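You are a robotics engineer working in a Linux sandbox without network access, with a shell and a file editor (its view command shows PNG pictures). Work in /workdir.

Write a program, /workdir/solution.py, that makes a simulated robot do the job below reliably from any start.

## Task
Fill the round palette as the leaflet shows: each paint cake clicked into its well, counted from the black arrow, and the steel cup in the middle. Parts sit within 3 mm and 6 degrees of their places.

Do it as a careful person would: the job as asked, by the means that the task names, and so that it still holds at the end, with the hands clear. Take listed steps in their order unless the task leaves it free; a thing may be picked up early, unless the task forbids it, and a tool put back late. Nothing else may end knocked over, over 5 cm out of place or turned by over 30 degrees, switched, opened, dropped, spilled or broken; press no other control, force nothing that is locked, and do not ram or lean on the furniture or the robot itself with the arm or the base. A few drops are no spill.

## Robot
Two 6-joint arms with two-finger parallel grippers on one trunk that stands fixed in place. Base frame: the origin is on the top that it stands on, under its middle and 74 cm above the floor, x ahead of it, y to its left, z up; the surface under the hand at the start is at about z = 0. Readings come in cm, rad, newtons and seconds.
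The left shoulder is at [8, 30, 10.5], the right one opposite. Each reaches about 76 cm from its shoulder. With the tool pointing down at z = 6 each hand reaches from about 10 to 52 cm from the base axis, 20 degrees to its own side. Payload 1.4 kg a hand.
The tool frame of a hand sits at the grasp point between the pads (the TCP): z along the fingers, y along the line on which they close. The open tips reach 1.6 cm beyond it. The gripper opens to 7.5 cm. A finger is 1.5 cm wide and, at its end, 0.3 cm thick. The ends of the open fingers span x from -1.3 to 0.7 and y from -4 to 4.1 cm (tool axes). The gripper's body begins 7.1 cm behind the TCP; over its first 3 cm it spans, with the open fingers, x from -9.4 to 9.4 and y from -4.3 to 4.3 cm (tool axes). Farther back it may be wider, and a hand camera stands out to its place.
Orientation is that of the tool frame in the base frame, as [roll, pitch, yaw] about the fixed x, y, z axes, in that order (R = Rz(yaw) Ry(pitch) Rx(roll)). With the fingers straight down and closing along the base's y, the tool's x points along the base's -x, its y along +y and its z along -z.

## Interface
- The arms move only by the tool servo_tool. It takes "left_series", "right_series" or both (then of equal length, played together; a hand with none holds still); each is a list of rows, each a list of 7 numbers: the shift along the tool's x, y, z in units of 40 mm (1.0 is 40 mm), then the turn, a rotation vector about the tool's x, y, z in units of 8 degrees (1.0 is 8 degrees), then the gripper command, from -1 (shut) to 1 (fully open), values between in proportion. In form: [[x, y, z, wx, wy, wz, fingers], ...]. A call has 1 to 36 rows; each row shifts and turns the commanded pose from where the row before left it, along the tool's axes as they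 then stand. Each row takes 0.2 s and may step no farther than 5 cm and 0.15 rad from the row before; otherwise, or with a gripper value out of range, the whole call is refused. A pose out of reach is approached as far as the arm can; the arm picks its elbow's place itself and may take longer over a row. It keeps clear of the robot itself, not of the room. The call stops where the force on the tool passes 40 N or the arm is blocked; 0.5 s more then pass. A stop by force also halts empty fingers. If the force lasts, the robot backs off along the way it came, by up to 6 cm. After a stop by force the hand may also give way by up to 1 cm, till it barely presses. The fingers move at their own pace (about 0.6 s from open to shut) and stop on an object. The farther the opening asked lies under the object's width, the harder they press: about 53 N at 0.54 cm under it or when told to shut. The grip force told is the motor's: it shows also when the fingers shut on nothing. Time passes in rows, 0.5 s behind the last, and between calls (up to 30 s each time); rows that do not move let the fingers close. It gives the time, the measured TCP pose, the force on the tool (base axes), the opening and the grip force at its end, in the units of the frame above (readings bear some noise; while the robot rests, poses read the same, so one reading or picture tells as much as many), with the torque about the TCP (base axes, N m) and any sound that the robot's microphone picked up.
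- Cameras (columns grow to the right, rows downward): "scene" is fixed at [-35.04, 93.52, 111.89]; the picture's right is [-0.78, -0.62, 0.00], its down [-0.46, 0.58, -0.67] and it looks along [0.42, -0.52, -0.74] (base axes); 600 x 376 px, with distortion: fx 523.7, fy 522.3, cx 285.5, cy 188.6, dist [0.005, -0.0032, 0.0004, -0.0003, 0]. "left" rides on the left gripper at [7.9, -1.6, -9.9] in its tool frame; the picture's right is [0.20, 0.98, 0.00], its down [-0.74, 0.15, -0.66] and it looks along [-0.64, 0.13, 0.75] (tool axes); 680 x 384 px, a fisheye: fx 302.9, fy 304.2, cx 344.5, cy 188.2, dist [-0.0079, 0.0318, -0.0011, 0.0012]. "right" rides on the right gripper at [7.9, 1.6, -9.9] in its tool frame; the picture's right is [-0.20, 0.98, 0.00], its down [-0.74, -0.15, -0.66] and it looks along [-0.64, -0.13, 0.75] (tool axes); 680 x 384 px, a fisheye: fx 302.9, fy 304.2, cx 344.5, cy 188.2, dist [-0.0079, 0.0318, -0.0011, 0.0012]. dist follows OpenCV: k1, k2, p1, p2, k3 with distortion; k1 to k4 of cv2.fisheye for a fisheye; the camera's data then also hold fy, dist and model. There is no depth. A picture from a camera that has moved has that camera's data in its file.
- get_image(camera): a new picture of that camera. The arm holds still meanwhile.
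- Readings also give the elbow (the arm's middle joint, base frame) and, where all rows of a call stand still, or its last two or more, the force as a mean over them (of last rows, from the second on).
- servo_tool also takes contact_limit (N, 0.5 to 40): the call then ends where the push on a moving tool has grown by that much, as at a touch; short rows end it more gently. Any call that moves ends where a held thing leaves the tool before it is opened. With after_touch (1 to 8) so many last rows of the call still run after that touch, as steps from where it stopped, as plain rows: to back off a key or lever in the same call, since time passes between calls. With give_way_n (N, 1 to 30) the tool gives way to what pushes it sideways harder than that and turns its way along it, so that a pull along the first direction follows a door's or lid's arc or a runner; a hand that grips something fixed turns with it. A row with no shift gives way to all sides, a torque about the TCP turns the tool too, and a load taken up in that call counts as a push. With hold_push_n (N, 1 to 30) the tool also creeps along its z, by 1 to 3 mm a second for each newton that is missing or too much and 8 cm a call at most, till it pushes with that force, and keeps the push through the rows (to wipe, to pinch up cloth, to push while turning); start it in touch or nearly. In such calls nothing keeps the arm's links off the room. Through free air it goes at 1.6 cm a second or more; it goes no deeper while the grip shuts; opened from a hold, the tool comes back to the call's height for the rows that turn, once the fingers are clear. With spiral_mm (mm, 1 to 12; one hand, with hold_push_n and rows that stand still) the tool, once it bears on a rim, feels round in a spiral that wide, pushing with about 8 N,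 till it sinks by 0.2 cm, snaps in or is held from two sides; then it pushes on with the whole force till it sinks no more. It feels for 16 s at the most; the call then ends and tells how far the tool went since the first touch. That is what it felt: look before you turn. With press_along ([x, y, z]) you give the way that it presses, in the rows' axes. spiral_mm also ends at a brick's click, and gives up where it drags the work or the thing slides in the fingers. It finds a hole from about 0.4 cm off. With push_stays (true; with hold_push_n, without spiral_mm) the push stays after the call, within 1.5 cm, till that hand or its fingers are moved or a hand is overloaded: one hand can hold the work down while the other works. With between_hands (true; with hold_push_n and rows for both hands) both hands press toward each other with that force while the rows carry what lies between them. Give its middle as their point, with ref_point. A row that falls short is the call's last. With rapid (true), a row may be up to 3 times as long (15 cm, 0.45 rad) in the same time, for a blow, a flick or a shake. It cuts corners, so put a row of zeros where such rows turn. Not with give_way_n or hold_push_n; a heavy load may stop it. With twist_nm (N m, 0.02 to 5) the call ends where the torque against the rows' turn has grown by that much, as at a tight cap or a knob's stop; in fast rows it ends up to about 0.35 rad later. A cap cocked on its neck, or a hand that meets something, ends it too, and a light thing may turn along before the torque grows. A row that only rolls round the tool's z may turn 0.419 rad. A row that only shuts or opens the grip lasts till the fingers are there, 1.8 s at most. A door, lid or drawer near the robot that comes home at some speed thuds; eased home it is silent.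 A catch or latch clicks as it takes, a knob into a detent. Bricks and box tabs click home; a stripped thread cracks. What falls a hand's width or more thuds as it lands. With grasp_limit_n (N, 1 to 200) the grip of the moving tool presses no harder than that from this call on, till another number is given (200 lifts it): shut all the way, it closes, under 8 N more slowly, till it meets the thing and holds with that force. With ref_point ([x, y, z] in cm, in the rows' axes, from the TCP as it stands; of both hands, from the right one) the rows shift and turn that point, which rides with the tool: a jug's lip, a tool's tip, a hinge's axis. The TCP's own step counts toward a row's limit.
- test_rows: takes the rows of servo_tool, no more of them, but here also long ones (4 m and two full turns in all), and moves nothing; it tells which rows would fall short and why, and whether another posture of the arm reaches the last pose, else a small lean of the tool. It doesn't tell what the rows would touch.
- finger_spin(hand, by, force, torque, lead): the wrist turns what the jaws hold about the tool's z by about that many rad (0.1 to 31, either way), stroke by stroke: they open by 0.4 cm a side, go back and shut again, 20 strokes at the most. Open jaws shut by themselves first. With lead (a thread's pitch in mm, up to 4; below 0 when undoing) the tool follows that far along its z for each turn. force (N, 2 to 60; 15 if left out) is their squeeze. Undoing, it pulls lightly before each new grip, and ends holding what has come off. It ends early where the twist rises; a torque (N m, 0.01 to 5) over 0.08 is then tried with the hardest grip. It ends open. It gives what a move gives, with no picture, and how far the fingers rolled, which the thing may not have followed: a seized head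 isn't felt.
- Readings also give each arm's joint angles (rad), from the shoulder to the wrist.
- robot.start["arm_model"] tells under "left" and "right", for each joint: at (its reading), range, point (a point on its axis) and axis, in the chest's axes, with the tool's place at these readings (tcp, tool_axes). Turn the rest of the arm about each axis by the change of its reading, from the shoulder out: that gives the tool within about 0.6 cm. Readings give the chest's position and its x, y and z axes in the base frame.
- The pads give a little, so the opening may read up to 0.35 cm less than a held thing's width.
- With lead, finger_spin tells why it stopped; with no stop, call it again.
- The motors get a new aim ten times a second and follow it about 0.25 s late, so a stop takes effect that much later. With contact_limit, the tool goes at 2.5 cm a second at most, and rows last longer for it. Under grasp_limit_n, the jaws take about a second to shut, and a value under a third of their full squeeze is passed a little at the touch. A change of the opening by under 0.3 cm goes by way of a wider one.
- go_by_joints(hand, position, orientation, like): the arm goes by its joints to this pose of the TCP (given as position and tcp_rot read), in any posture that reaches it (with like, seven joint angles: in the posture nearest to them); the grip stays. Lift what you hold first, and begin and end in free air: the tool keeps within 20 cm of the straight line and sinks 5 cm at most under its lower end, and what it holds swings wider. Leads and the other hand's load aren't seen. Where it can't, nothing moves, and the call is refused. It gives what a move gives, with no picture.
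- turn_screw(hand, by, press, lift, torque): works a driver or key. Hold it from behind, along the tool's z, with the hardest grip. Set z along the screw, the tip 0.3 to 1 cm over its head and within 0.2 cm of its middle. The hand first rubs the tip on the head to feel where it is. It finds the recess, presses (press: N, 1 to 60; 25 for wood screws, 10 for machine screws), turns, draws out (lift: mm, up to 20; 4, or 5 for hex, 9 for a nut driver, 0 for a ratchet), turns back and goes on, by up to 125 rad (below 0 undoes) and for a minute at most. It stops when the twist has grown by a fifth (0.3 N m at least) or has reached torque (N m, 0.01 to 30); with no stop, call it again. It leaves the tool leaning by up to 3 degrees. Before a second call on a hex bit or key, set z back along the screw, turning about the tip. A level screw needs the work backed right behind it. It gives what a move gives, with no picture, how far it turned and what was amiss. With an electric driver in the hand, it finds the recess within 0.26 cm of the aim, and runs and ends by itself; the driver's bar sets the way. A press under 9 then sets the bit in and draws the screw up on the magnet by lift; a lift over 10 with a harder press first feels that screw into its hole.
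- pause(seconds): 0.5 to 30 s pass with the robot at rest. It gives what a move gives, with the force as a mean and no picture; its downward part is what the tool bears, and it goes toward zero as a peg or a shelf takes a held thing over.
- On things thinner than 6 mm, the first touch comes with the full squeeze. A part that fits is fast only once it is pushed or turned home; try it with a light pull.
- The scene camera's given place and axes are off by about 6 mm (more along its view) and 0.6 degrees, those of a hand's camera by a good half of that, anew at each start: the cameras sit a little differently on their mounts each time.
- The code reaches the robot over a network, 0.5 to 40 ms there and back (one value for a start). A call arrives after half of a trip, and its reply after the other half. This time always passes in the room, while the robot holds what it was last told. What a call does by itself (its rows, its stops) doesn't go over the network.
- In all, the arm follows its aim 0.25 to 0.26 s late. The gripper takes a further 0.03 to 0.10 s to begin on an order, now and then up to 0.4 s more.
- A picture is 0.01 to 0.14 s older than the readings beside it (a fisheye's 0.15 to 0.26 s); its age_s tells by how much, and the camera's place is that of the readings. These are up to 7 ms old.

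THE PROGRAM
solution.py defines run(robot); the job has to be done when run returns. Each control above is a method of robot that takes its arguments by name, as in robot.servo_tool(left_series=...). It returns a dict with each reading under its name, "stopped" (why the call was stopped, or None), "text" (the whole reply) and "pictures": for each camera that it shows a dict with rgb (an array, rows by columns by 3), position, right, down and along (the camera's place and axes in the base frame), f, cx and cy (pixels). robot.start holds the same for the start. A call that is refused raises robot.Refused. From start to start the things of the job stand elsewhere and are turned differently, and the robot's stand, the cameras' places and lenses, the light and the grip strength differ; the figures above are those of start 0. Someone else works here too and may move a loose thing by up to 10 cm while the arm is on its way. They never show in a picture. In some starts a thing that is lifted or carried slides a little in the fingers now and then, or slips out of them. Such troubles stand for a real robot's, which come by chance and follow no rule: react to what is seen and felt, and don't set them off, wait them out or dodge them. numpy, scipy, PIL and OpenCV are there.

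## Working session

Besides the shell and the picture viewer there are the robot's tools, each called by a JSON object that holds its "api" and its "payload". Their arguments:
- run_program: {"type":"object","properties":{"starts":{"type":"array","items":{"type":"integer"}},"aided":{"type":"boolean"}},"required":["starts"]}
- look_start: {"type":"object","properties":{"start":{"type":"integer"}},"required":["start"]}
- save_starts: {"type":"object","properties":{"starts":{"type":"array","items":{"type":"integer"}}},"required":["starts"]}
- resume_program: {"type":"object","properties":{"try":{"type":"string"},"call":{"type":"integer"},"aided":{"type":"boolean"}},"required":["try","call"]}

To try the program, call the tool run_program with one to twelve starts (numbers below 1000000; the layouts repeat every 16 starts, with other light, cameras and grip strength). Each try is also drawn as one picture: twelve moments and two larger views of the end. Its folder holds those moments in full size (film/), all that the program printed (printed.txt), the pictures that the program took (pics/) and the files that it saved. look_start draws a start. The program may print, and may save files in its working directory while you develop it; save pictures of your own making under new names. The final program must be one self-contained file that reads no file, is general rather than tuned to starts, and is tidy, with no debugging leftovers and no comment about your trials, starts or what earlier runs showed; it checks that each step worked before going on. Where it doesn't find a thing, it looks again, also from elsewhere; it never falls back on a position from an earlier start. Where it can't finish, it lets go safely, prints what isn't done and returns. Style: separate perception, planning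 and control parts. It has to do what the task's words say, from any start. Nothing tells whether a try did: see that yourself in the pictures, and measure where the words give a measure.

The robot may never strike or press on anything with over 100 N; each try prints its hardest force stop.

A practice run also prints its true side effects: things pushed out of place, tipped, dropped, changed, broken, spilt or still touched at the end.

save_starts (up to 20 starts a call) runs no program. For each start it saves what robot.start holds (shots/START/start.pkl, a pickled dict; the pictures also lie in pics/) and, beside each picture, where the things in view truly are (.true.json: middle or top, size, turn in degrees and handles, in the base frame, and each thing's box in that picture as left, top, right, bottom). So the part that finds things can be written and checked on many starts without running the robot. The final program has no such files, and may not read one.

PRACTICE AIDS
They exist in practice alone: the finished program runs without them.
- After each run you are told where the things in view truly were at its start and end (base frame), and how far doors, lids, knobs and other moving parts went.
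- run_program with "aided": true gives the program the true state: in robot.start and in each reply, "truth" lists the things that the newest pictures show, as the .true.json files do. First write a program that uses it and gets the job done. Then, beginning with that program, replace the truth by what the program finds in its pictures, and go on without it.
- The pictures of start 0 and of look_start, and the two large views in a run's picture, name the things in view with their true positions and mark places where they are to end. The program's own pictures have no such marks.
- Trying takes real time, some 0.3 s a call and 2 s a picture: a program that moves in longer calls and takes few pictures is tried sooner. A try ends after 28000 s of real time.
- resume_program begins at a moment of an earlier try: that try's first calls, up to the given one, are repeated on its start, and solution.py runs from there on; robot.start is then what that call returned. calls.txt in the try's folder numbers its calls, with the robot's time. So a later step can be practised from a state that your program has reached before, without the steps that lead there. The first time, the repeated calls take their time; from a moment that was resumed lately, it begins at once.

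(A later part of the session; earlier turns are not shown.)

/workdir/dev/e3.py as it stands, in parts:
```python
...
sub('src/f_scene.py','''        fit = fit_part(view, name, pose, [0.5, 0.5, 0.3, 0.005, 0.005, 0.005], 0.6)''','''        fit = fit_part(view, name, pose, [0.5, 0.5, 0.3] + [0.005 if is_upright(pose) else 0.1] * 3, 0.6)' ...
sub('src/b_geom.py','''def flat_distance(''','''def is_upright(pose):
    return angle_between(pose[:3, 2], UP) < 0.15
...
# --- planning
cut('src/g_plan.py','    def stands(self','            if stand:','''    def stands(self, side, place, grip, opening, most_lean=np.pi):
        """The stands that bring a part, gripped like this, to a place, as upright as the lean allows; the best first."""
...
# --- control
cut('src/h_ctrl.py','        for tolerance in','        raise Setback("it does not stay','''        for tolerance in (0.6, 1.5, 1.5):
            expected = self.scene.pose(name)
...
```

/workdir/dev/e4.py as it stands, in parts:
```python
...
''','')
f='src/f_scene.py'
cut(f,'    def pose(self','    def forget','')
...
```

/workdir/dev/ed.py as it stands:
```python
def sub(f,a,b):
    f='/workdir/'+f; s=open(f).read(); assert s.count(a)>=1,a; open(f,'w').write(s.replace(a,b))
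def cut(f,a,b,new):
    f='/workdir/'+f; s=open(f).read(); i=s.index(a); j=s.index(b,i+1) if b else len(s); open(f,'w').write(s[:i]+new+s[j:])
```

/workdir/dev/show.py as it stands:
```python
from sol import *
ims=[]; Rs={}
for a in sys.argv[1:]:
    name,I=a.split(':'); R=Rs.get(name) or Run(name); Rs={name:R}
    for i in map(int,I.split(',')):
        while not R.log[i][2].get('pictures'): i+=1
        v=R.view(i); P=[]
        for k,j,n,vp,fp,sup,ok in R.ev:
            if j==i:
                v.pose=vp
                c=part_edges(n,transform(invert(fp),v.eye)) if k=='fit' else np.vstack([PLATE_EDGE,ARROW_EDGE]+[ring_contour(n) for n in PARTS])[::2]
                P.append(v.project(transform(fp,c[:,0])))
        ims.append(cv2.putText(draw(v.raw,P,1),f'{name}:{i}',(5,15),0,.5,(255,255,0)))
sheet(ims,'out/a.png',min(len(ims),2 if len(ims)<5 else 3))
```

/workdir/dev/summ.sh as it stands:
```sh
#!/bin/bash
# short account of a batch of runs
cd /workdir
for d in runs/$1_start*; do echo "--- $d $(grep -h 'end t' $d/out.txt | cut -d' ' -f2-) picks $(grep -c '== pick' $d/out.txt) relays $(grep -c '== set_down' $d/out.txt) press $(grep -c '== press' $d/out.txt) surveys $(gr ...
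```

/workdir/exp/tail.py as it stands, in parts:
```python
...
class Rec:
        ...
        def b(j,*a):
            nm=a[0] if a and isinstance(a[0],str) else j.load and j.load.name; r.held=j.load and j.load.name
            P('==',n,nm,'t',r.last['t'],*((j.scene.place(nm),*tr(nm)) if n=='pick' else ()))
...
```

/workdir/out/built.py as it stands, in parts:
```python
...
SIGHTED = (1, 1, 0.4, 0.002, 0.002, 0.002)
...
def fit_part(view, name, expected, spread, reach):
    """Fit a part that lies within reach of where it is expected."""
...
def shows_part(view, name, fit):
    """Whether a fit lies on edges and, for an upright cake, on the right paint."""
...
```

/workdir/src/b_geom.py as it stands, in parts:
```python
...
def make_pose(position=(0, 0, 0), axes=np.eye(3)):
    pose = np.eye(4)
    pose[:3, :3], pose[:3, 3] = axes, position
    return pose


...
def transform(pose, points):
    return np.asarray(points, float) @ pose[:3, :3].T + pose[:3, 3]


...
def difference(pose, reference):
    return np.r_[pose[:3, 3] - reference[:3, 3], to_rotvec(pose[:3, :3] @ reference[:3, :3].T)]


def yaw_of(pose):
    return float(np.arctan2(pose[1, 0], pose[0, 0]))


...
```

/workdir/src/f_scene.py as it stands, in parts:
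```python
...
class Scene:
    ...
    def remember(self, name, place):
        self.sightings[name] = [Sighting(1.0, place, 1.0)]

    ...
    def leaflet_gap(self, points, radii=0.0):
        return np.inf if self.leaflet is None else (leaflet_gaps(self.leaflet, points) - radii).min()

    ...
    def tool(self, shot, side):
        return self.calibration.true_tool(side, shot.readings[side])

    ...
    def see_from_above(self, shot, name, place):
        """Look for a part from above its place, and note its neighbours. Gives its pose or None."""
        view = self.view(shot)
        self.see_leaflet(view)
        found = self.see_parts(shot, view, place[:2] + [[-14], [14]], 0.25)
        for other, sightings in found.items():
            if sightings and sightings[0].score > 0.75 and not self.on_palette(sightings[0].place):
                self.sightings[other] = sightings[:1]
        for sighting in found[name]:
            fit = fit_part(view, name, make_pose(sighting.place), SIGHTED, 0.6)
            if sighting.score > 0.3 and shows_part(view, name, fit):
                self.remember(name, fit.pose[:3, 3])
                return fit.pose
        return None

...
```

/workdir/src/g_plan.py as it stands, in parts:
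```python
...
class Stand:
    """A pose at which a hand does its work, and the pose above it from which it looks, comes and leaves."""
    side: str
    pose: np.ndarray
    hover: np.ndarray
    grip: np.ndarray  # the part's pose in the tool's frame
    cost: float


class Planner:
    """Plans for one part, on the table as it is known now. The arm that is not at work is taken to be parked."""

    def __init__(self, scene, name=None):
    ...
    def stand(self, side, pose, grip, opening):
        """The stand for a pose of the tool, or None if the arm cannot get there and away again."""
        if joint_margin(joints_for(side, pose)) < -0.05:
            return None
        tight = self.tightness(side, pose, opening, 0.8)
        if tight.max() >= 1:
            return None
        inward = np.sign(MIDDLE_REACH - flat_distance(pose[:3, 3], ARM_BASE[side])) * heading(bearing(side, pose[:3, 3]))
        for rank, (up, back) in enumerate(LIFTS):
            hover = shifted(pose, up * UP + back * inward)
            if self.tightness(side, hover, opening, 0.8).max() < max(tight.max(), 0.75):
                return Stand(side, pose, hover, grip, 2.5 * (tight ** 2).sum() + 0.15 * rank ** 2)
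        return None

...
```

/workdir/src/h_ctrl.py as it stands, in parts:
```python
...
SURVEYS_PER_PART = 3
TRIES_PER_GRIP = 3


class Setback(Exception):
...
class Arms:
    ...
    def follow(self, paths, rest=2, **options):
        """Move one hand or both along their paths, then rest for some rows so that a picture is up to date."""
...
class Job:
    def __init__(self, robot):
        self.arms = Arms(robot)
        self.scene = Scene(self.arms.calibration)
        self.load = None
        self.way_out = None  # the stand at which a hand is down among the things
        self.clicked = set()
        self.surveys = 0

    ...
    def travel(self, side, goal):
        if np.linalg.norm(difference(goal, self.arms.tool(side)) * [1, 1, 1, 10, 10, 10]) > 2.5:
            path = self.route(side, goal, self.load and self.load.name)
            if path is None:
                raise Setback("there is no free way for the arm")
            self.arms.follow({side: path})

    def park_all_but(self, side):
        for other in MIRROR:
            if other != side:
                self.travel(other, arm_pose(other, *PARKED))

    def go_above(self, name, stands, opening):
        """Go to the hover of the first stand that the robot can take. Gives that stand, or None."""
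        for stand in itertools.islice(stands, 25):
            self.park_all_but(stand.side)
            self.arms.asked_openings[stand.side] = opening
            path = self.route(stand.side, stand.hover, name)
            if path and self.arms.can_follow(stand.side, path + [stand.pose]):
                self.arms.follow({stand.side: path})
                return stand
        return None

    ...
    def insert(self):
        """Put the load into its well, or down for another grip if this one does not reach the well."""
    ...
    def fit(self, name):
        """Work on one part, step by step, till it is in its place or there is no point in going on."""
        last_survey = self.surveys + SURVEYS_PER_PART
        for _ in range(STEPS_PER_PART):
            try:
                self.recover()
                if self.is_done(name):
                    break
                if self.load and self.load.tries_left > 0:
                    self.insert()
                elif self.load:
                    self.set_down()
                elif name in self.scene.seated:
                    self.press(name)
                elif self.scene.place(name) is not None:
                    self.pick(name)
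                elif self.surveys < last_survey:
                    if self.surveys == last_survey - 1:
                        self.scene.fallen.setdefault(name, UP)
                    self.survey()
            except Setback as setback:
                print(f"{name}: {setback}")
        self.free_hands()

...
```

View /workdir/out/a.png

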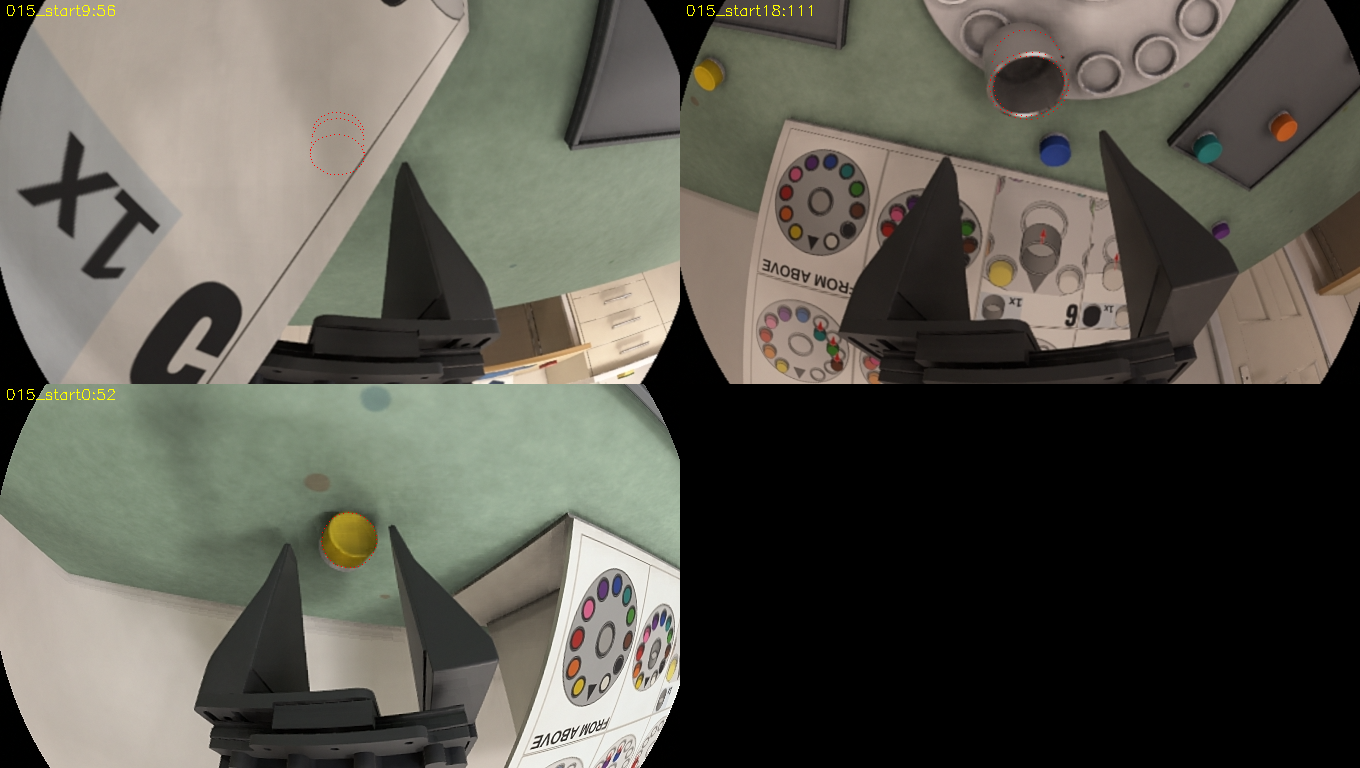

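```bash
cd /workdir && cat > /tmp/e.py <<'EOF'
import sys; sys.path.insert(0,'dev')
from ed import *
sub('src/g_plan.py','''        if tight.max() >= 1:
            return None
''','''        line_of_sight = transform(pose, np.linspace(self.scene.calibration.mounts[side][:3, 3], grip[:3, 3], 12))
        if tight.max() >= 1 or self.scene.leaflet_gap(line_of_sight) < 0.3:
            return None
''')
sub('src/g_plan.py','''    cost: float

''','''    cost: float

    def is_like(self, other):
        return self.side == other.side and pose_distance(self.pose, other.pose) < 3.5

''')
sub('src/b_geom.py','''def yaw_of''','''def pose_distance(a, b):
    return np.linalg.norm(difference(a, b) * [1, 1, 1, 10, 10, 10])


def yaw_of''')
sub('src/h_ctrl.py','np.linalg.norm(difference(goal, self.arms.tool(side)) * [1, 1, 1, 10, 10, 10])','pose_distance(goal, self.arms.tool(side))')
sub('src/h_ctrl.py','''        self.way_out = None  # the stand at which a hand is down among the things
''','''        self.way_out = None  # the stand at which a hand is down among the things
        self.tried_stands = []  # for the part in hand
''')
cut('src/h_ctrl.py','        """Go to the hover of the first','            self.park_all_but(stand.side)','''        """Go to the hover of the first stand that the robot can take and has not tried too often. Gives that stand, or None."""
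        fresh = (stand for stand in stands if sum(map(stand.is_like, self.tried_stands)) < TRIES_PER_STAND)
        for stand in itertools.islice(fresh, 25):
''')
sub('src/h_ctrl.py','''                self.arms.follow({stand.side: path})
                return stand''','''                self.tried_stands.append(stand)
                self.arms.follow({stand.side: path})
                return stand''')
sub('src/h_ctrl.py','TRIES_PER_GRIP = 3\n','TRIES_PER_GRIP = 3\nTRIES_PER_STAND = 3\n')
sub('src/h_ctrl.py','''        last_survey = self.surveys + SURVEYS_PER_PART
''','''        last_survey, self.tried_stands = self.surveys + SURVEYS_PER_PART, []
''')
sub('src/h_ctrl.py','# for the part in hand','# for the part that is being worked on')
cut('src/f_scene.py','        for sighting in found[name]:\n            fit','                self.remember(name, fit.pose','''        for guess in [sighting.place for sighting in found[name] if sighting.score > 0.3] + [place]:
            fit = fit_part(view, name, make_pose(guess), SIGHTED, 0.6)
            if shows_part(view, name, fit):
''')
EOF
python /tmp/e.py; ./build.sh
```

```text
1950 solution.py
```

{"api": "run_program", "payload": {"starts": [32,33,34,35,37,38,39,41,45,46,47,18], "aided": true}}

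```text
start 32: the program ran to its end; ended at 425 s after 308 calls; force stops 0; side effects: none; picture: runs/016_start32/film.png
truly, at the start (base frame, cm): round palette middle [28.4, 24.4, 1.0], turned -95.0 degrees; steel water cup middle [34.6, -13.5, 1.8], turned -100.0 degrees; yellow paint cake middle [52.5, -6.6, 0.9], turned 93.0 degrees; orange paint cake middle [11.8, 46.9, 0.9], turned -144.0 degrees; red paint cake middle [34.8, 6.7, 1.5], turned 151.0 degrees; pink paint cake middle [38.5, 40.9, 1.5], turned -145.0 degrees; purple paint cake middle [43.5, 26.7, 0.9], turned 114.0 degrees; blue paint cake middle [22.5, 4.8, 1.5], turned -11.0 degrees; teal paint cake middle [13.6, 30.2, 0.9], turned 113.0 degrees; green paint cake middle [12.3, 2.1, 0.9], turned 110.0 degrees; brown paint cake middle [21.8, 58.2, 0.9], turned 144.0 degrees; black paint cake middle [43.8, 33.9, 0.9], turned 19.0 degrees; white paint cake middle [43.8, 61.3, 0.9], turned 179.0 degrees; colour wheel leaflet middle [58.5, 24.7, 13.3], turned -90.0 degrees; first cake board middle [31.5, 46.0, 0.5], turned -90.0 degrees; second cake board middle [31.5, 2.0, 0.5], turned -90.0 degrees
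truly, at the end (base frame, cm): round palette middle [28.4, 24.4, 1.0], turned -95.0 degrees; steel water cup middle [28.4, 24.4, 3.0], turned -58.0 degrees; yellow paint cake middle [35.0, 19.8, 2.1], turned -173.0 degrees; orange paint cake middle [31.8, 17.1, 2.1], turned 119.0 degrees; red paint cake middle [27.7, 16.4, 2.1], turned 159.0 degrees; pink paint cake middle [23.8, 17.9, 2.1], turned 162.0 degrees; purple paint cake middle [21.2, 21.0, 2.1], turned 101.0 degrees; blue paint cake middle [20.5, 25.1, 2.1], turned -8.0 degrees; teal paint cake middle [21.9, 29.0, 2.1], turned 111.0 degrees; green paint cake middle [25.1, 31.7, 2.1], turned -168.0 degrees; brown paint cake middle [29.2, 32.4, 2.1], turned 89.0 degrees; black paint cake middle [33.0, 30.9, 2.1], turned 15.0 degrees; white paint cake middle [35.7, 27.8, 2.1], turned 135.0 degrees; first cake board middle [31.5, 46.0, 0.5], turned -90.0 degrees
truly, parts that move: light switch rocker turns from -7 (shut) to 7 (open) degrees: 7 at the start, 7 to 7 on the way, 7 at the end
The palette is filled.

start 33: the program ran to its end; ended at 432 s after 311 calls; force stops 0; side effects: none; picture: runs/016_start33/film.png
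truly, at the start (base frame, cm): round palette middle [34.2, -16.9, 1.0], turned -93.0 degrees; steel water cup middle [28.3, -37.7, 2.4], turned 18.0 degrees; yellow paint cake middle [44.4, -38.4, 0.9], turned -54.0 degrees; orange paint cake middle [10.6, -16.5, 0.9], turned -92.0 degrees; pink paint cake middle [28.4, 3.6, 1.5], turned 138.0 degrees; purple paint cake middle [35.7, 8.1, 1.5], turned 130.0 degrees; blue paint cake middle [37.0, -42.6, 1.5], turned 104.0 degrees; teal paint cake middle [51.5, 13.3, 0.9], turned 87.0 degrees; green paint cake middle [11.7, -10.1, 0.9], turned 132.0 degrees; brown paint cake middle [39.2, 0.2, 1.5], turned 88.0 degrees; black paint cake middle [13.5, -23.9, 0.9], turned 87.0 degrees; white paint cake middle [13.7, 10.9, 0.9], turned -178.0 degrees; second cake board middle [30.4, -40.2, 0.5], turned -84.0 degrees; colour wheel leaflet middle [57.3, -13.3, 13.3], turned -90.0 degrees; first cake board middle [30.7, 4.8, 0.5], turned -95.0 degrees
truly, at the end (base frame, cm): round palette middle [34.2, -16.9, 1.0], turned -93.0 degrees; steel water cup middle [34.2, -17.0, 3.0], turned 60.0 degrees; yellow paint cake middle [40.9, -21.3, 2.1], turned -18.0 degrees; orange paint cake middle [37.8, -24.0, 2.1], turned -124.0 degrees; red paint cake middle [33.8, -24.9, 2.1], turned -67.0 degrees; pink paint cake middle [29.9, -23.6, 2.1], turned 98.0 degrees; purple paint cake middle [27.1, -20.5, 2.1], turned 79.0 degrees; blue paint cake middle [26.2, -16.5, 2.1], turned 168.0 degrees; teal paint cake middle [27.5, -12.5, 2.1], turned 78.0 degrees; green paint cake middle [30.6, -9.8, 2.1], turned 99.0 degrees; brown paint cake middle [34.6, -8.9, 2.1], turned 82.0 degrees; black paint cake middle [38.6, -10.2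, 2.1], turned 116.0 degrees; white paint cake middle [41.3, -13.3, 2.1], turned 105.0 degrees; second cake board middle [30.4, -40.2, 0.5], turned -84.0 degrees; first cake board middle [30.7, 4.8, 0.5], turned -95.0 degrees
The palette is filled.

start 34: the program ran to its end; ended at 445 s after 298 calls; force stops 0; side effects: none; picture: runs/016_start34/film.png
truly, at the start (base frame, cm): round palette middle [31.2, -6.6, 1.0], turned -88.0 degrees; steel water cup middle [38.4, -23.3, 2.4], turned 134.0 degrees; yellow paint cake middle [47.4, -34.2, 0.9], turned -124.0 degrees; orange paint cake middle [33.2, 17.1, 1.5], turned -97.0 degrees; red paint cake middle [21.7, -44.4, 0.9], turned -27.0 degrees; pink paint cake middle [12.3, 6.0, 0.9], turned -132.0 degrees; purple paint cake middle [49.6, 27.2, 0.9], turned 138.0 degrees; blue paint cake middle [46.0, -1.8, 0.9], turned 5.0 degrees; teal paint cake middle [39.4, 10.8, 1.5], turned 141.0 degrees; green paint cake middle [35.2, -42.5, 0.9], turned -57.0 degrees; brown paint cake middle [13.6, 11.8, 0.9], turned 68.0 degrees; black paint cake middle [15.5, -14.7, 0.9], turned -37.0 degrees; white paint cake middle [22.1, 18.6, 1.5], turned -108.0 degrees; second cake board middle [31.5, -28.0, 0.5], turned -90.0 degrees; first cake board middle [30.7, 16.0, 0.5], turned -92.0 degrees; colour wheel leaflet middle [59.7, -4.7, 13.3], turned -87.0 degrees
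truly, at the end (base frame, cm): round palette middle [31.3, -6.6, 1.0], turned -88.0 degrees; steel water cup middle [31.3, -6.5, 3.0], turned 165.0 degrees; yellow paint cake middle [38.3, -10.3, 2.1], turned -87.0 degrees; orange paint cake middle [35.5, -13.4, 2.1], turned -127.0 degrees; red paint cake middle [31.5, -14.6, 2.1], turned 48.0 degrees; pink paint cake middle [27.5, -13.6, 2.1], turned -174.0 degrees; purple paint cake middle [24.5, -10.8, 2.1], turned 76.0 degrees; blue paint cake middle [23.3, -6.8, 2.1], turned 45.0 degrees; teal paint cake middle [24.2, -2.8, 2.1], turned 109.0 degrees; green paint cake middle [27.0, 0.2, 2.1], turned 23.0 degrees; brown paint cake middle [31.0, 1.4, 2.1], turned 40.0 degrees; black paint cake middle [35.0, 0.5, 2.1], turned -5.0 degrees; white paint cake middle [38.0, -2.3, 2.1], turned -119.0 degrees; second cake board middle [31.5, -28.0, 0.5], turned -90.0 degrees; first cake board middle [30.7, 16.0, 0.5], turned -92.0 degrees
The palette is filled.

start 35: the program ran to its end; ended at 451 s after 288 calls; force stops 0; side effects: none; picture: runs/016_start35/film.png
truly, at the start (base frame, cm): round palette middle [35.4, -2.1, 1.0], turned -87.0 degrees; steel water cup middle [37.4, -20.5, 2.4], turned -119.0 degrees; yellow paint cake middle [22.3, -29.1, 1.5], turned -22.0 degrees; orange paint cake middle [42.5, 34.4, 0.9], turned 151.0 degrees; red paint cake middle [27.1, -27.9, 1.5], turned 25.0 degrees; pink paint cake middle [34.5, 37.6, 0.9], turned 65.0 degrees; purple paint cake middle [37.3, 32.1, 0.9], turned -175.0 degrees; blue paint cake middle [5.9, -13.4, 0.9], turned 91.0 degrees; teal paint cake middle [20.9, -0.3, 0.9], turned 130.0 degrees; green paint cake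 middle [14.5, -0.9, 0.9], turned 45.0 degrees; brown paint cake middle [14.2, 24.8, 0.9], turned 97.0 degrees; black paint cake middle [36.7, -28.5, 1.5], turned -151.0 degrees; white paint cake middle [25.6, 16.2, 1.5], turned 63.0 degrees; second cake board middle [31.5, -23.0, 0.5], turned -90.0 degrees; first cake board middle [31.5, 21.0, 0.5], turned -90.0 degrees; colour wheel leaflet middle [58.9, 2.7, 13.3], turned -89.0 degrees
truly, at the end (base frame, cm): round palette middle [35.4, -2.1, 1.0], turned -87.0 degrees; steel water cup middle [35.5, -2.1, 3.0], turned -91.0 degrees; yellow paint cake middle [42.6, -5.6, 2.1], turned 44.0 degrees; orange paint cake middle [39.8, -8.7, 2.1], turned 61.0 degrees; pink paint cake middle [31.8, -9.2, 2.1], turned -7.0 degrees; purple paint cake middle [28.7, -6.5, 2.1], turned 123.0 degrees; blue paint cake middle [27.4, -2.6, 2.1], turned 74.0 degrees; teal paint cake middle [28.2, 1.5, 2.1], turned 120.0 degrees; green paint cake middle [31.0, 4.6, 2.1], turned 24.0 degrees; brown paint cake middle [34.9, 5.9, 2.1], turned 99.0 degrees; black paint cake middle [39.0, 5.1, 2.1], turned -117.0 degrees; white paint cake middle [42.1, 2.3, 2.1], turned 59.0 degrees; second cake board middle [31.5, -23.0, 0.5], turned -90.0 degrees; first cake board middle [31.5, 21.0, 0.5], turned -90.0 degrees
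The palette is filled.

start 37: the program ran to its end; ended at 466 s after 307 calls; force stops 0; side effects: none; picture: runs/016_start37/film.png
truly, at the start (base frame, cm): round palette middle [31.8, -4.8, 1.0], turned -90.0 degrees; steel water cup middle [37.1, -42.1, 1.8], turned 129.0 degrees; yellow paint cake middle [24.2, -23.9, 1.5], turned 109.0 degrees; orange paint cake middle [8.5, 14.1, 0.9], turned -137.0 degrees; red paint cake middle [34.9, -33.1, 1.5], turned -48.0 degrees; pink paint cake middle [39.6, 11.9, 1.5], turned -75.0 degrees; purple paint cake middle [28.7, 10.9, 1.5], turned -105.0 degrees; blue paint cake middle [2.9, -18.1, 0.9], turned -94.0 degrees; teal paint cake middle [34.9, 21.1, 1.5], turned -126.0 degrees; green paint cake middle [45.7, -17.6, 0.9], turned 71.0 degrees; brown paint cake middle [51.2, 16.8, 0.9], turned -107.0 degrees; black paint cake middle [33.9, -24.6, 1.5], turned -58.0 degrees; white paint cake middle [45.8, 25.0, 0.9], turned -64.0 degrees; second cake board middle [30.4, -26.6, 0.5], turned -94.0 degrees; first cake board middle [31.5, 16.0, 0.5], turned -90.0 degrees; colour wheel leaflet middle [59.8, -8.3, 13.3], turned -87.0 degrees
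truly, at the end (base frame, cm): round palette middle [31.8, -4.8, 1.0], turned -90.0 degrees; steel water cup middle [31.8, -4.9, 3.0], turned -164.0 degrees; yellow paint cake middle [38.8, -8.8, 2.1], turned 135.0 degrees; orange paint cake middle [35.9, -11.7, 2.1], turned 156.0 degrees; red paint cake middle [31.9, -12.8, 2.1], turned -6.0 degrees; pink paint cake middle [27.9, -11.8, 2.1], turned -109.0 degrees; purple paint cake middle [24.9, -8.9, 2.1], turned -130.0 degrees; blue paint cake middle [23.8, -4.9, 2.1], turned 169.0 degrees; teal paint cake middle [24.9, -0.9, 2.1], turned -167.0 degrees; green paint cake middle [27.8, 2.1, 2.1], turned 110.0 degrees; brown paint cake middle [31.8, 3.2, 2.1], turned -91.0 degrees; black paint cake middle [35.8, 2.1, 2.1], turned -33.0 degrees; white paint cake middle [38.7, -0.8, 2.1], turned -100.0 degrees; second cake board middle [30.4, -26.6, 0.5], turned -94.0 degrees; first cake board middle [31.5, 16.0, 0.5], turned -90.0 degrees
truly, parts that move: light switch rocker turns from -7 (shut) to 7 (open) degrees: 7 at the start, 7 to 7 on the way, 7 at the end
The palette is filled.

start 38: the program ran to its end; ended at 461 s after 316 calls; force stops 0; side effects: none; picture: runs/016_start38/film.png
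truly, at the start (base frame, cm): round palette middle [31.5, -11.0, 1.0], turned -90.0 degrees; steel water cup middle [37.1, -32.9, 2.4], turned -32.0 degrees; yellow paint cake middle [15.9, -4.9, 0.9], turned 90.0 degrees; orange paint cake middle [45.3, 6.2, 0.9], turned 47.0 degrees; red paint cake middle [14.0, -38.2, 0.9], turned -35.0 degrees; pink paint cake middle [55.9, 16.5, 0.9], turned 125.0 degrees; purple paint cake middle [25.6, 13.2, 1.5], turned 61.0 degrees; blue paint cake middle [36.4, -47.7, 0.9], turned 151.0 degrees; teal paint cake middle [48.0, 14.2, 0.9], turned 25.0 degrees; green paint cake middle [45.7, -9.4, 0.9], turned 142.0 degrees; brown paint cake middle [29.4, 8.3, 1.5], turned 38.0 degrees; black paint cake middle [44.3, -39.7, 0.9], turned -102.0 degrees; white paint cake middle [12.4, 7.4, 0.9], turned 74.0 degrees; second cake board middle [31.5, -33.0, 0.5], turned -90.0 degrees; first cake board middle [31.5, 11.0, 0.5], turned -90.0 degrees; colour wheel leaflet middle [59.3, -15.4, 13.3], turned -90.0 degrees
truly, at the end (base frame, cm): round palette middle [31.5, -11.0, 1.0], turned -90.0 degrees; steel water cup middle [31.6, -11.0, 3.0], turned 10.0 degrees; yellow paint cake middle [38.4, -15.0, 2.1], turned 45.0 degrees; orange paint cake middle [35.5, -17.9, 2.1], turned 28.0 degrees; red paint cake middle [31.5, -19.0, 2.1], turned -21.0 degrees; pink paint cake middle [27.5, -17.9, 2.1], turned 76.0 degrees; purple paint cake middle [24.6, -15.0, 2.1], turned 34.0 degrees; blue paint cake middle [23.5, -11.0, 2.1], turned -130.0 degrees; teal paint cake middle [24.6, -7.0, 2.1], turned -7.0 degrees; green paint cake middle [27.5, -4.1, 2.1], turned 176.0 degrees; brown paint cake middle [31.5, -3.0, 2.1],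 turned 26.0 degrees; black paint cake middle [35.5, -4.1, 2.1], turned -34.0 degrees; white paint cake middle [38.4, -7.0, 2.1], turned 100.0 degrees; second cake board middle [31.5, -33.0, 0.5], turned -90.0 degrees; first cake board middle [31.5, 11.0, 0.5], turned -90.0 degrees
The palette is filled.

start 39: the program ran to its end; ended at 495 s after 330 calls; force stops 0; side effects: none; picture: runs/016_start39/film.png
truly, at the start (base frame, cm): round palette middle [31.5, -16.0, 1.0], turned -90.0 degrees; steel water cup middle [46.8, -51.6, 1.8], turned 147.0 degrees; yellow paint cake middle [39.3, -41.9, 1.5], turned 126.0 degrees; orange paint cake middle [34.0, 18.9, 0.9], turned 55.0 degrees; red paint cake middle [15.0, -32.3, 0.9], turned -79.0 degrees; pink paint cake middle [49.6, 10.4, 0.9], turned -14.0 degrees; purple paint cake middle [17.9, 11.0, 0.9], turned -164.0 degrees; blue paint cake middle [45.0, -27.2, 0.9], turned 8.0 degrees; teal paint cake middle [45.1, -0.7, 0.9], turned 78.0 degrees; green paint cake middle [36.3, -33.8, 1.5], turned -156.0 degrees; brown paint cake middle [15.4, -6.0, 0.9], turned 26.0 degrees; black paint cake middle [29.8, -53.5, 0.9], turned -125.0 degrees; white paint cake middle [20.0, 18.4, 0.9], turned -2.0 degrees; second cake board middle [31.5, -38.0, 0.5], turned -90.0 degrees; colour wheel leaflet middle [58.9, -15.9, 13.3], turned -92.0 degrees; first cake board middle [31.5, 6.0, 0.5], turned -90.0 degrees
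truly, at the end (base frame, cm): round palette middle [31.5, -16.0, 1.0], turned -90.0 degrees; steel water cup middle [31.4, -16.0, 3.0], turned -158.0 degrees; yellow paint cake middle [38.4, -20.0, 2.1], turned 163.0 degrees; orange paint cake middle [35.5, -22.9, 2.1], turned -51.0 degrees; red paint cake middle [31.5, -24.0, 2.1], turned -20.0 degrees; pink paint cake middle [27.5, -22.9, 2.1], turned -36.0 degrees; purple paint cake middle [24.6, -20.0, 2.1], turned 128.0 degrees; blue paint cake middle [23.5, -16.0, 2.1], turned 63.0 degrees; teal paint cake middle [24.6, -12.0, 2.1], turned 50.0 degrees; green paint cake middle [27.5, -9.1, 2.1], turned -106.0 degrees; brown paint cake middle [31.5, -8.0, 2.1], turned 0.0 degrees; black paint cake middle [35.5, -9.1, 2.1], turned -47.0 degrees; white paint cake middle [38.4, -12.0, 2.1], turned -70.0 degrees; second cake board middle [31.5, -38.0, 0.5], turned -90.0 degrees; first cake board middle [31.5, 6.0, 0.5], turned -90.0 degrees
truly, parts that move: light switch rocker turns from -7 (shut) to 7 (open) degrees: 7 at the start, 7 to 7 on the way, 7 at the end
The palette is filled.

start 41: the program ran to its end; ended at 438 s after 308 calls; force stops 0; side effects: none; picture: runs/016_start41/film.png
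truly, at the start (base frame, cm): round palette middle [31.3, 8.0, 1.0], turned -94.0 degrees; steel water cup middle [10.2, -5.2, 1.8], turned 46.0 degrees; yellow paint cake middle [17.0, 12.4, 0.9], turned 159.0 degrees; orange paint cake middle [45.4, 8.0, 0.9], turned 93.0 degrees; red paint cake middle [46.4, -17.6, 0.9], turned 68.0 degrees; pink paint cake middle [18.1, 27.8, 0.9], turned 52.0 degrees; purple paint cake middle [30.7, 28.2, 1.5], turned 28.0 degrees; blue paint cake middle [40.0, -23.3, 1.5], turned -19.0 degrees; teal paint cake middle [17.2, -1.0, 0.9], turned 12.0 degrees; green paint cake middle [27.7, -20.6, 1.5], turned 97.0 degrees; brown paint cake middle [55.7, 36.5, 0.9], turned -66.0 degrees; black paint cake middle [16.4, -7.8, 0.9], turned 9.0 degrees; white paint cake middle [26.7, 32.8, 1.5], turned -76.0 degrees; first cake board middle [31.5, 31.0, 0.5], turned -90.0 degrees; second cake board middle [32.9, -16.2, 0.5], turned -101.0 degrees; colour wheel leaflet middle [59.0, 11.5, 13.3], turned -88.0 degrees
truly, at the end (base frame, cm): round palette middle [31.3, 8.0, 1.0], turned -94.0 degrees; steel water cup middle [31.4, 8.1, 3.0], turned 88.0 degrees; yellow paint cake middle [37.9, 3.5, 2.1], turned 178.0 degrees; orange paint cake middle [34.8, 0.8, 2.1], turned 100.0 degrees; red paint cake middle [30.7, 0.0, 2.1], turned 112.0 degrees; pink paint cake middle [26.8, 1.4, 2.1], turned -26.0 degrees; purple paint cake middle [24.1, 4.6, 2.1], turned -24.0 degrees; blue paint cake middle [23.4, 8.6, 2.1], turned 34.0 degrees; teal paint cake middle [24.7, 12.5, 2.1], turned 9.0 degrees; green paint cake middle [27.9, 15.2, 2.1], turned 138.0 degrees; brown paint cake middle [31.9, 16.0, 2.1], turned -57.0 degrees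; black paint cake middle [35.9, 14.6, 2.1], turned 57.0 degrees; white paint cake middle [38.6, 11.5, 2.1], turned -114.0 degrees; first cake board middle [31.5, 31.0, 0.5], turned -90.0 degrees; second cake board middle [32.9, -16.2, 0.5], turned -101.0 degrees
truly, parts that move: light switch rocker turns from -7 (shut) to 7 (open) degrees: 7 at the start, 7 to 7 on the way, 7 at the end
red: it does not show under the hand as expected
The palette is filled.

start 45: the program ran to its end; ended at 504 s after 340 calls; force stops 0; side effects: none; picture: runs/016_start45/film.png
truly, at the start (base frame, cm): round palette middle [31.5, -11.0, 1.0], turned -90.0 degrees; steel water cup middle [36.0, -48.3, 1.8], turned 20.0 degrees; yellow paint cake middle [15.9, -34.6, 0.9], turned -173.0 degrees; red paint cake middle [27.6, -49.7, 0.9], turned -7.0 degrees; pink paint cake middle [30.8, 9.2, 1.5], turned -172.0 degrees; purple paint cake middle [44.9, 4.3, 0.9], turned -135.0 degrees; blue paint cake middle [45.1, -27.3, 0.9], turned 32.0 degrees; teal paint cake middle [24.7, 5.6, 1.5], turned 116.0 degrees; green paint cake middle [9.7, -14.4, 0.9], turned -93.0 degrees; brown paint cake middle [17.4, -14.4, 0.9], turned -131.0 degrees; black paint cake middle [45.0, -12.0, 0.9], turned -177.0 degrees; white paint cake middle [10.9, -4.0, 0.9], turned -173.0 degrees; second cake board middle [31.5, -33.0, 0.5], turned -90.0 degrees; first cake board middle [31.5, 11.0, 0.5], turned -90.0 degrees; colour wheel leaflet middle [58.4, -6.1, 13.3], turned -90.0 degrees
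truly, at the end (base frame, cm): round palette middle [31.5, -11.0, 1.0], turned -90.0 degrees; steel water cup middle [31.4, -11.0, 3.0], turned 87.0 degrees; yellow paint cake middle [38.4, -15.0, 2.1], turned -89.0 degrees; orange paint cake middle [35.5, -17.9, 2.1], turned 122.0 degrees; red paint cake middle [31.5, -19.0, 2.1], turned 57.0 degrees; pink paint cake middle [27.5, -17.9, 2.1], turned 159.0 degrees; purple paint cake middle [24.6, -15.0, 2.1], turned 169.0 degrees; blue paint cake middle [23.5, -11.0, 2.1], turned 87.0 degrees; teal paint cake middle [24.6, -7.0, 2.1], turned 106.0 degrees; green paint cake middle [27.5, -4.1, 2.1], turned -97.0 degrees; brown paint cake middle [31.5, -3.0, 2.1], turned -127.0 degrees; black paint cake middle [35.5, -4.1, 2.1], turned -161.0 degrees; white paint cake middle [38.4, -7.0, 2.1], turned 121.0 degrees; second cake board middle [31.5, -33.0, 0.5], turned -90.0 degrees; first cake board middle [31.5, 11.0, 0.5], turned -90.0 degrees
red: it does not show under the hand as expected
red: it is not where it was seen
The palette is filled.

start 46: the program ran to its end; ended at 733 s after 471 calls; force stops 0; side effects: none; picture: runs/016_start46/film.png
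truly, at the start (base frame, cm): round palette middle [30.5, -16.2, 1.0], turned -96.0 degrees; steel water cup middle [42.6, -54.0, 1.8], turned 155.0 degrees; yellow paint cake middle [49.6, -42.1, 0.9], turned 116.0 degrees; orange paint cake middle [23.9, 4.6, 1.5], turned -26.0 degrees; red paint cake middle [27.6, -44.0, 1.5], turned 163.0 degrees; pink paint cake middle [45.4, 3.5, 0.9], turned -93.0 degrees; purple paint cake middle [20.0, 19.2, 0.9], turned -66.0 degrees; blue paint cake middle [17.0, -35.8, 0.9], turned 5.0 degrees; teal paint cake middle [44.7, -5.8, 0.9], turned 92.0 degrees; green paint cake middle [13.1, -17.1, 0.9], turned 116.0 degrees; brown paint cake middle [51.9, 11.7, 0.9], turned -70.0 degrees; black paint cake middle [7.9, -44.4, 0.9], turned 99.0 degrees; white paint cake middle [12.2, -5.3, 0.9], turned -85.0 degrees; second cake board middle [31.5, -38.0, 0.5], turned -90.0 degrees; first cake board middle [31.5, 6.0, 0.5], turned -90.0 degrees
truly, at the end (base frame, cm): round palette middle [30.5, -16.2, 1.0], turned -96.0 degrees; steel water cup middle [30.6, -16.3, 3.0], turned -141.0 degrees; yellow paint cake middle [37.0, -20.9, 2.1], turned 161.0 degrees; orange paint cake middle [33.8, -23.5, 2.1], turned -76.0 degrees; red paint cake middle [29.7, -24.2, 2.1], turned -148.0 degrees; pink paint cake middle [25.9, -22.7, 2.1], turned -126.0 degrees; purple paint cake middle [23.2, -19.5, 2.1], turned -144.0 degrees; blue paint cake middle [7.7, -36.2, 0.9], turned 2.0 degrees; teal paint cake middle [24.0, -11.6, 2.1], turned 105.0 degrees; green paint cake middle [27.2, -9.0, 2.1], turned 120.0 degrees; brown paint cake middle [31.3, -8.3, 2.1], turned -58.0 degrees; black paint cake middle [35.2, -9.7, 2.1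], turned -114.0 degrees; white paint cake middle [37.8, -13.0, 2.1], turned -158.0 degrees; second cake board middle [31.5, -38.0, 0.5], turned -90.0 degrees; first cake board middle [31.5, 6.0, 0.5], turned -90.0 degrees
blue: it does not show under the hand as expected
blue: it is not where it was seen
Not done: blue.

start 47: the program ran to its end; ended at 435 s after 296 calls; force stops 0; side effects: none; picture: runs/016_start47/film.png
truly, at the start (base frame, cm): round palette middle [31.5, 14.0, 1.0], turned -90.0 degrees; steel water cup middle [50.4, -18.7, 1.8], turned -32.0 degrees; yellow paint cake middle [8.3, 3.3, 0.9], turned 55.0 degrees; orange paint cake middle [45.7, 45.8, 0.9], turned -145.0 degrees; red paint cake middle [8.3, 8.4, 0.9], turned 3.0 degrees; pink paint cake middle [46.1, 21.5, 0.9], turned -166.0 degrees; purple paint cake middle [14.1, 9.7, 0.9], turned 99.0 degrees; blue paint cake middle [8.0, -7.9, 0.9], turned -105.0 degrees; teal paint cake middle [44.9, 9.4, 0.9], turned 179.0 degrees; green paint cake middle [27.3, -13.3, 1.5], turned -13.0 degrees; brown paint cake middle [24.2, 35.1, 1.5], turned -128.0 degrees; black paint cake middle [45.3, -3.6, 0.9], turned 124.0 degrees; white paint cake middle [29.9, 35.5, 1.5], turned -143.0 degrees; first cake board middle [29.7, 34.9, 0.5], turned -87.0 degrees; colour wheel leaflet middle [59.7, 15.2, 13.3], turned -89.0 degrees; second cake board middle [31.5, -8.0, 0.5], turned -90.0 degrees
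truly, at the end (base frame, cm): round palette middle [31.5, 14.0, 1.0], turned -90.0 degrees; steel water cup middle [31.6, 14.0, 3.0], turned 12.0 degrees; yellow paint cake middle [38.4, 10.0, 2.1], turned 100.0 degrees; orange paint cake middle [35.5, 7.1, 2.1], turned -172.0 degrees; red paint cake middle [31.5, 6.0, 2.1], turned -28.0 degrees; pink paint cake middle [27.5, 7.1, 2.1], turned 159.0 degrees; purple paint cake middle [24.6, 10.0, 2.1], turned 121.0 degrees; blue paint cake middle [23.5, 14.0, 2.1], turned -59.0 degrees; teal paint cake middle [24.6, 18.0, 2.1], turned 161.0 degrees; green paint cake middle [27.5, 20.9, 2.1], turned 41.0 degrees; brown paint cake middle [31.5, 22.0, 2.1], turned -173.0 degrees; black paint cake middle [35.5, 20.9, 2.1], turned 148.0 degrees; white paint cake middle [38.4, 18.0, 2.1], turned -177.0 degrees; first cake board middle [29.7, 34.9, 0.5], turned -87.0 degrees; second cake board middle [31.5, -8.0, 0.5], turned -90.0 degrees
yellow: it does not show under the hand as expected
The palette is filled.

start 18: the program ran to its end; ended at 463 s after 317 calls; force stops 0; side effects: none; picture: runs/016_start18/film.png
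truly, at the start (base frame, cm): round palette middle [31.2, -6.6, 1.0], turned -88.0 degrees; steel water cup middle [38.4, -23.3, 2.4], turned 134.0 degrees; yellow paint cake middle [47.4, -34.2, 0.9], turned -124.0 degrees; orange paint cake middle [33.2, 17.1, 1.5], turned -97.0 degrees; red paint cake middle [21.7, -44.4, 0.9], turned -27.0 degrees; pink paint cake middle [12.3, 6.0, 0.9], turned -132.0 degrees; purple paint cake middle [49.6, 27.2, 0.9], turned 138.0 degrees; blue paint cake middle [46.0, -1.8, 0.9], turned 5.0 degrees; teal paint cake middle [39.4, 10.8, 1.5], turned 141.0 degrees; green paint cake middle [35.2, -42.5, 0.9], turned -57.0 degrees; brown paint cake middle [13.6, 11.8, 0.9], turned 68.0 degrees; black paint cake middle [15.5, -14.7, 0.9], turned -37.0 degrees; white paint cake middle [22.1, 18.6, 1.5], turned -108.0 degrees; second cake board middle [31.5, -28.0, 0.5], turned -90.0 degrees; first cake board middle [30.7, 16.0, 0.5], turned -92.0 degrees; colour wheel leaflet middle [59.7, -4.7, 13.3], turned -87.0 degrees
truly, at the end (base frame, cm): round palette middle [31.3, -6.6, 1.0], turned -88.0 degrees; steel water cup middle [31.3, -6.6, 3.0], turned 166.0 degrees; yellow paint cake middle [38.3, -10.3, 2.1], turned -87.0 degrees; orange paint cake middle [35.5, -13.4, 2.1], turned -127.0 degrees; red paint cake middle [31.5, -14.6, 2.1], turned 47.0 degrees; pink paint cake middle [27.5, -13.6, 2.1], turned 173.0 degrees; purple paint cake middle [24.5, -10.8, 2.1], turned 76.0 degrees; blue paint cake middle [23.3, -6.9, 2.1], turned -28.0 degrees; teal paint cake middle [24.2, -2.8, 2.1], turned 108.0 degrees; green paint cake middle [27.0, 0.2, 2.1], turned 22.0 degrees; brown paint cake middle [31.0, 1.4, 2.1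], turned 40.0 degrees; black paint cake middle [35.0, 0.5, 2.1], turned -5.0 degrees; white paint cake middle [38.0, -2.3, 2.1], turned -119.0 degrees; second cake board middle [31.5, -28.0, 0.5], turned -90.0 degrees; first cake board middle [30.7, 16.0, 0.5], turned -92.0 degrees
blue: it does not show under the hand as expected
The palette is filled.
```

```bash
cd /workdir && cp solution.py out/sol_016.py && dev/summ.sh 016 140 6; ls runs/016_start32 | head -20
```

```text
--- runs/016_start18 end t 463.4 clicked 11 seated 12 picks 13 relays 0 press 0 surveys 1
143 !! SETBACK it does not show under the hand as expected
--- runs/016_start32 end t 425.5 clicked 11 seated 12 picks 13 relays 1 press 0 surveys 1
--- runs/016_start33 end t 432.0 clicked 11 seated 12 picks 12 relays 0 press 0 surveys 1
--- runs/016_start34 end t 444.9 clicked 11 seated 12 picks 12 relays 0 press 0 surveys 1
--- runs/016_start35 end t 451.5 clicked 11 seated 12 picks 12 relays 0 press 0 surveys 1
--- runs/016_start37 end t 466.0 clicked 11 seated 12 picks 12 relays 0 press 0 surveys 1
--- runs/016_start38 end t 460.7 clicked 11 seated 12 picks 12 relays 0 press 1 surveys 1
--- runs/016_start39 end t 494.7 clicked 11 seated 12 picks 13 relays 1 press 0 surveys 1
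--- runs/016_start41 end t 437.6 clicked 11 seated 12 picks 14 relays 1 press 0 surveys 1
79 !! SETBACK it does not show under the hand as expected
--- runs/016_start45 end t 504.0 clicked 11 seated 12 picks 14 relays 0 press 1 surveys 2
72 !! SETBACK it does not show under the hand as expected
76 !! SETBACK it is not where it was seen
--- runs/016_start46 end t 732.6 clicked 10 seated 11 picks 13 relays 0 press 0 surveys 7
137 !! SETBACK it does not show under the hand as expected
141 !! SETBACK it is not where it was seen
--- runs/016_start47 end t 434.6 clicked 11 seated 12 picks 13 relays 0 press 0 surveys 1
34 !! SETBACK it does not show under the hand as expected
calls.txt
film
film.png
log2.pkl
out.txt
pics
printed.txt
solution.py
```

```bash
cd /workdir && awk '$1>=131 && $1<=142' runs/016_start46/out.txt | cut -c1-160; grep -h "MOVED" runs/01[016]_*/out.txt | python -c "
import sys,re,numpy as np
for l in sys.stdin:
    m=re.findall(r'\[(.*?)\]',l); a,b=[np.array(x.split(','),float) for x in m[:2]]
    if abs(a[2]-b[2])<.7 and a[2]<2.5 and 3<np.linalg.norm(a-b)<11: print(l.split()[2],a[:2],b[:2],end='; ')
"; python dev/show.py 016_start46:137,142,146,148,152,170
```

```text
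132   pal [0.03 0.12 0.06] [ 0.31 -0.1   0.26] 512 0.71 True
132   fit purple [ 22.21 -19.82   1.23] [-0.   -0.01  1.  ] 82 0.61 True true [23.2, -19.5, 2.1] tilt 0
132 == pick blue t 188.1 [ 15.39 -35.81   0.3 ] true [17.0, -35.8, 0.9] tilt 0
134   stand right lean 0.15 turn -0.60 cost 0.34 [0.  0.  6.5] err [-0.04 -0.13  0.07]
135   fit blue [ 15.46 -35.91   0.19] [-0.  0.  1.] 80 0.71 True true [17.0, -35.8, 0.9] tilt 0
136    MOVED blue [17.0, -35.8, 0.9] [7.7, -36.2, 0.9] 5.0 2.0 tilt 0
137   fit blue [ 15.45 -35.92   0.2 ] [-0.  0.  1.] 82 0.04 False true [7.7, -36.2, 0.9] tilt 0
137 !! SETBACK it does not show under the hand as expected
138 == pick blue t 196.2 [ 15.46 -35.91   0.19] true [7.7, -36.2, 0.9] tilt 0
140   stand right lean 0.15 turn -0.60 cost 0.34 [0.  0.  6.5] err [0.03 0.01 0.07]
141   fit blue [ 15.32 -35.89   0.19] [-0. -0.  1.] 80 0.00 False true [7.7, -36.2, 0.9] tilt 0
141 !! SETBACK it is not where it was seen
141 == survey None t 197.7
blue [ 37.  -42.6] [ 28.4 -43.2]; purple [28.7 10.9] [34.2 15.3]; cup [ 38.4 -23.4] [ 36.2 -17.8]; pink [34.5 37.6] [43.7 39.6]; cup [ 39.7 -30.1] [ 30.3 -28.9]; purple [20.  19.2] [21.2 24.5]; blue [46.  -1.8] [45.   5.7]; red [ 46.4 -17.6] [ 47.9 -25.1]; red [ 27.6 -49.7] [ 22.6 -44.2]; blue [ 17.  -35.8] [  7.7 -36.2]; yellow [8.3 3.3] [14.  -2.9]; 
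```

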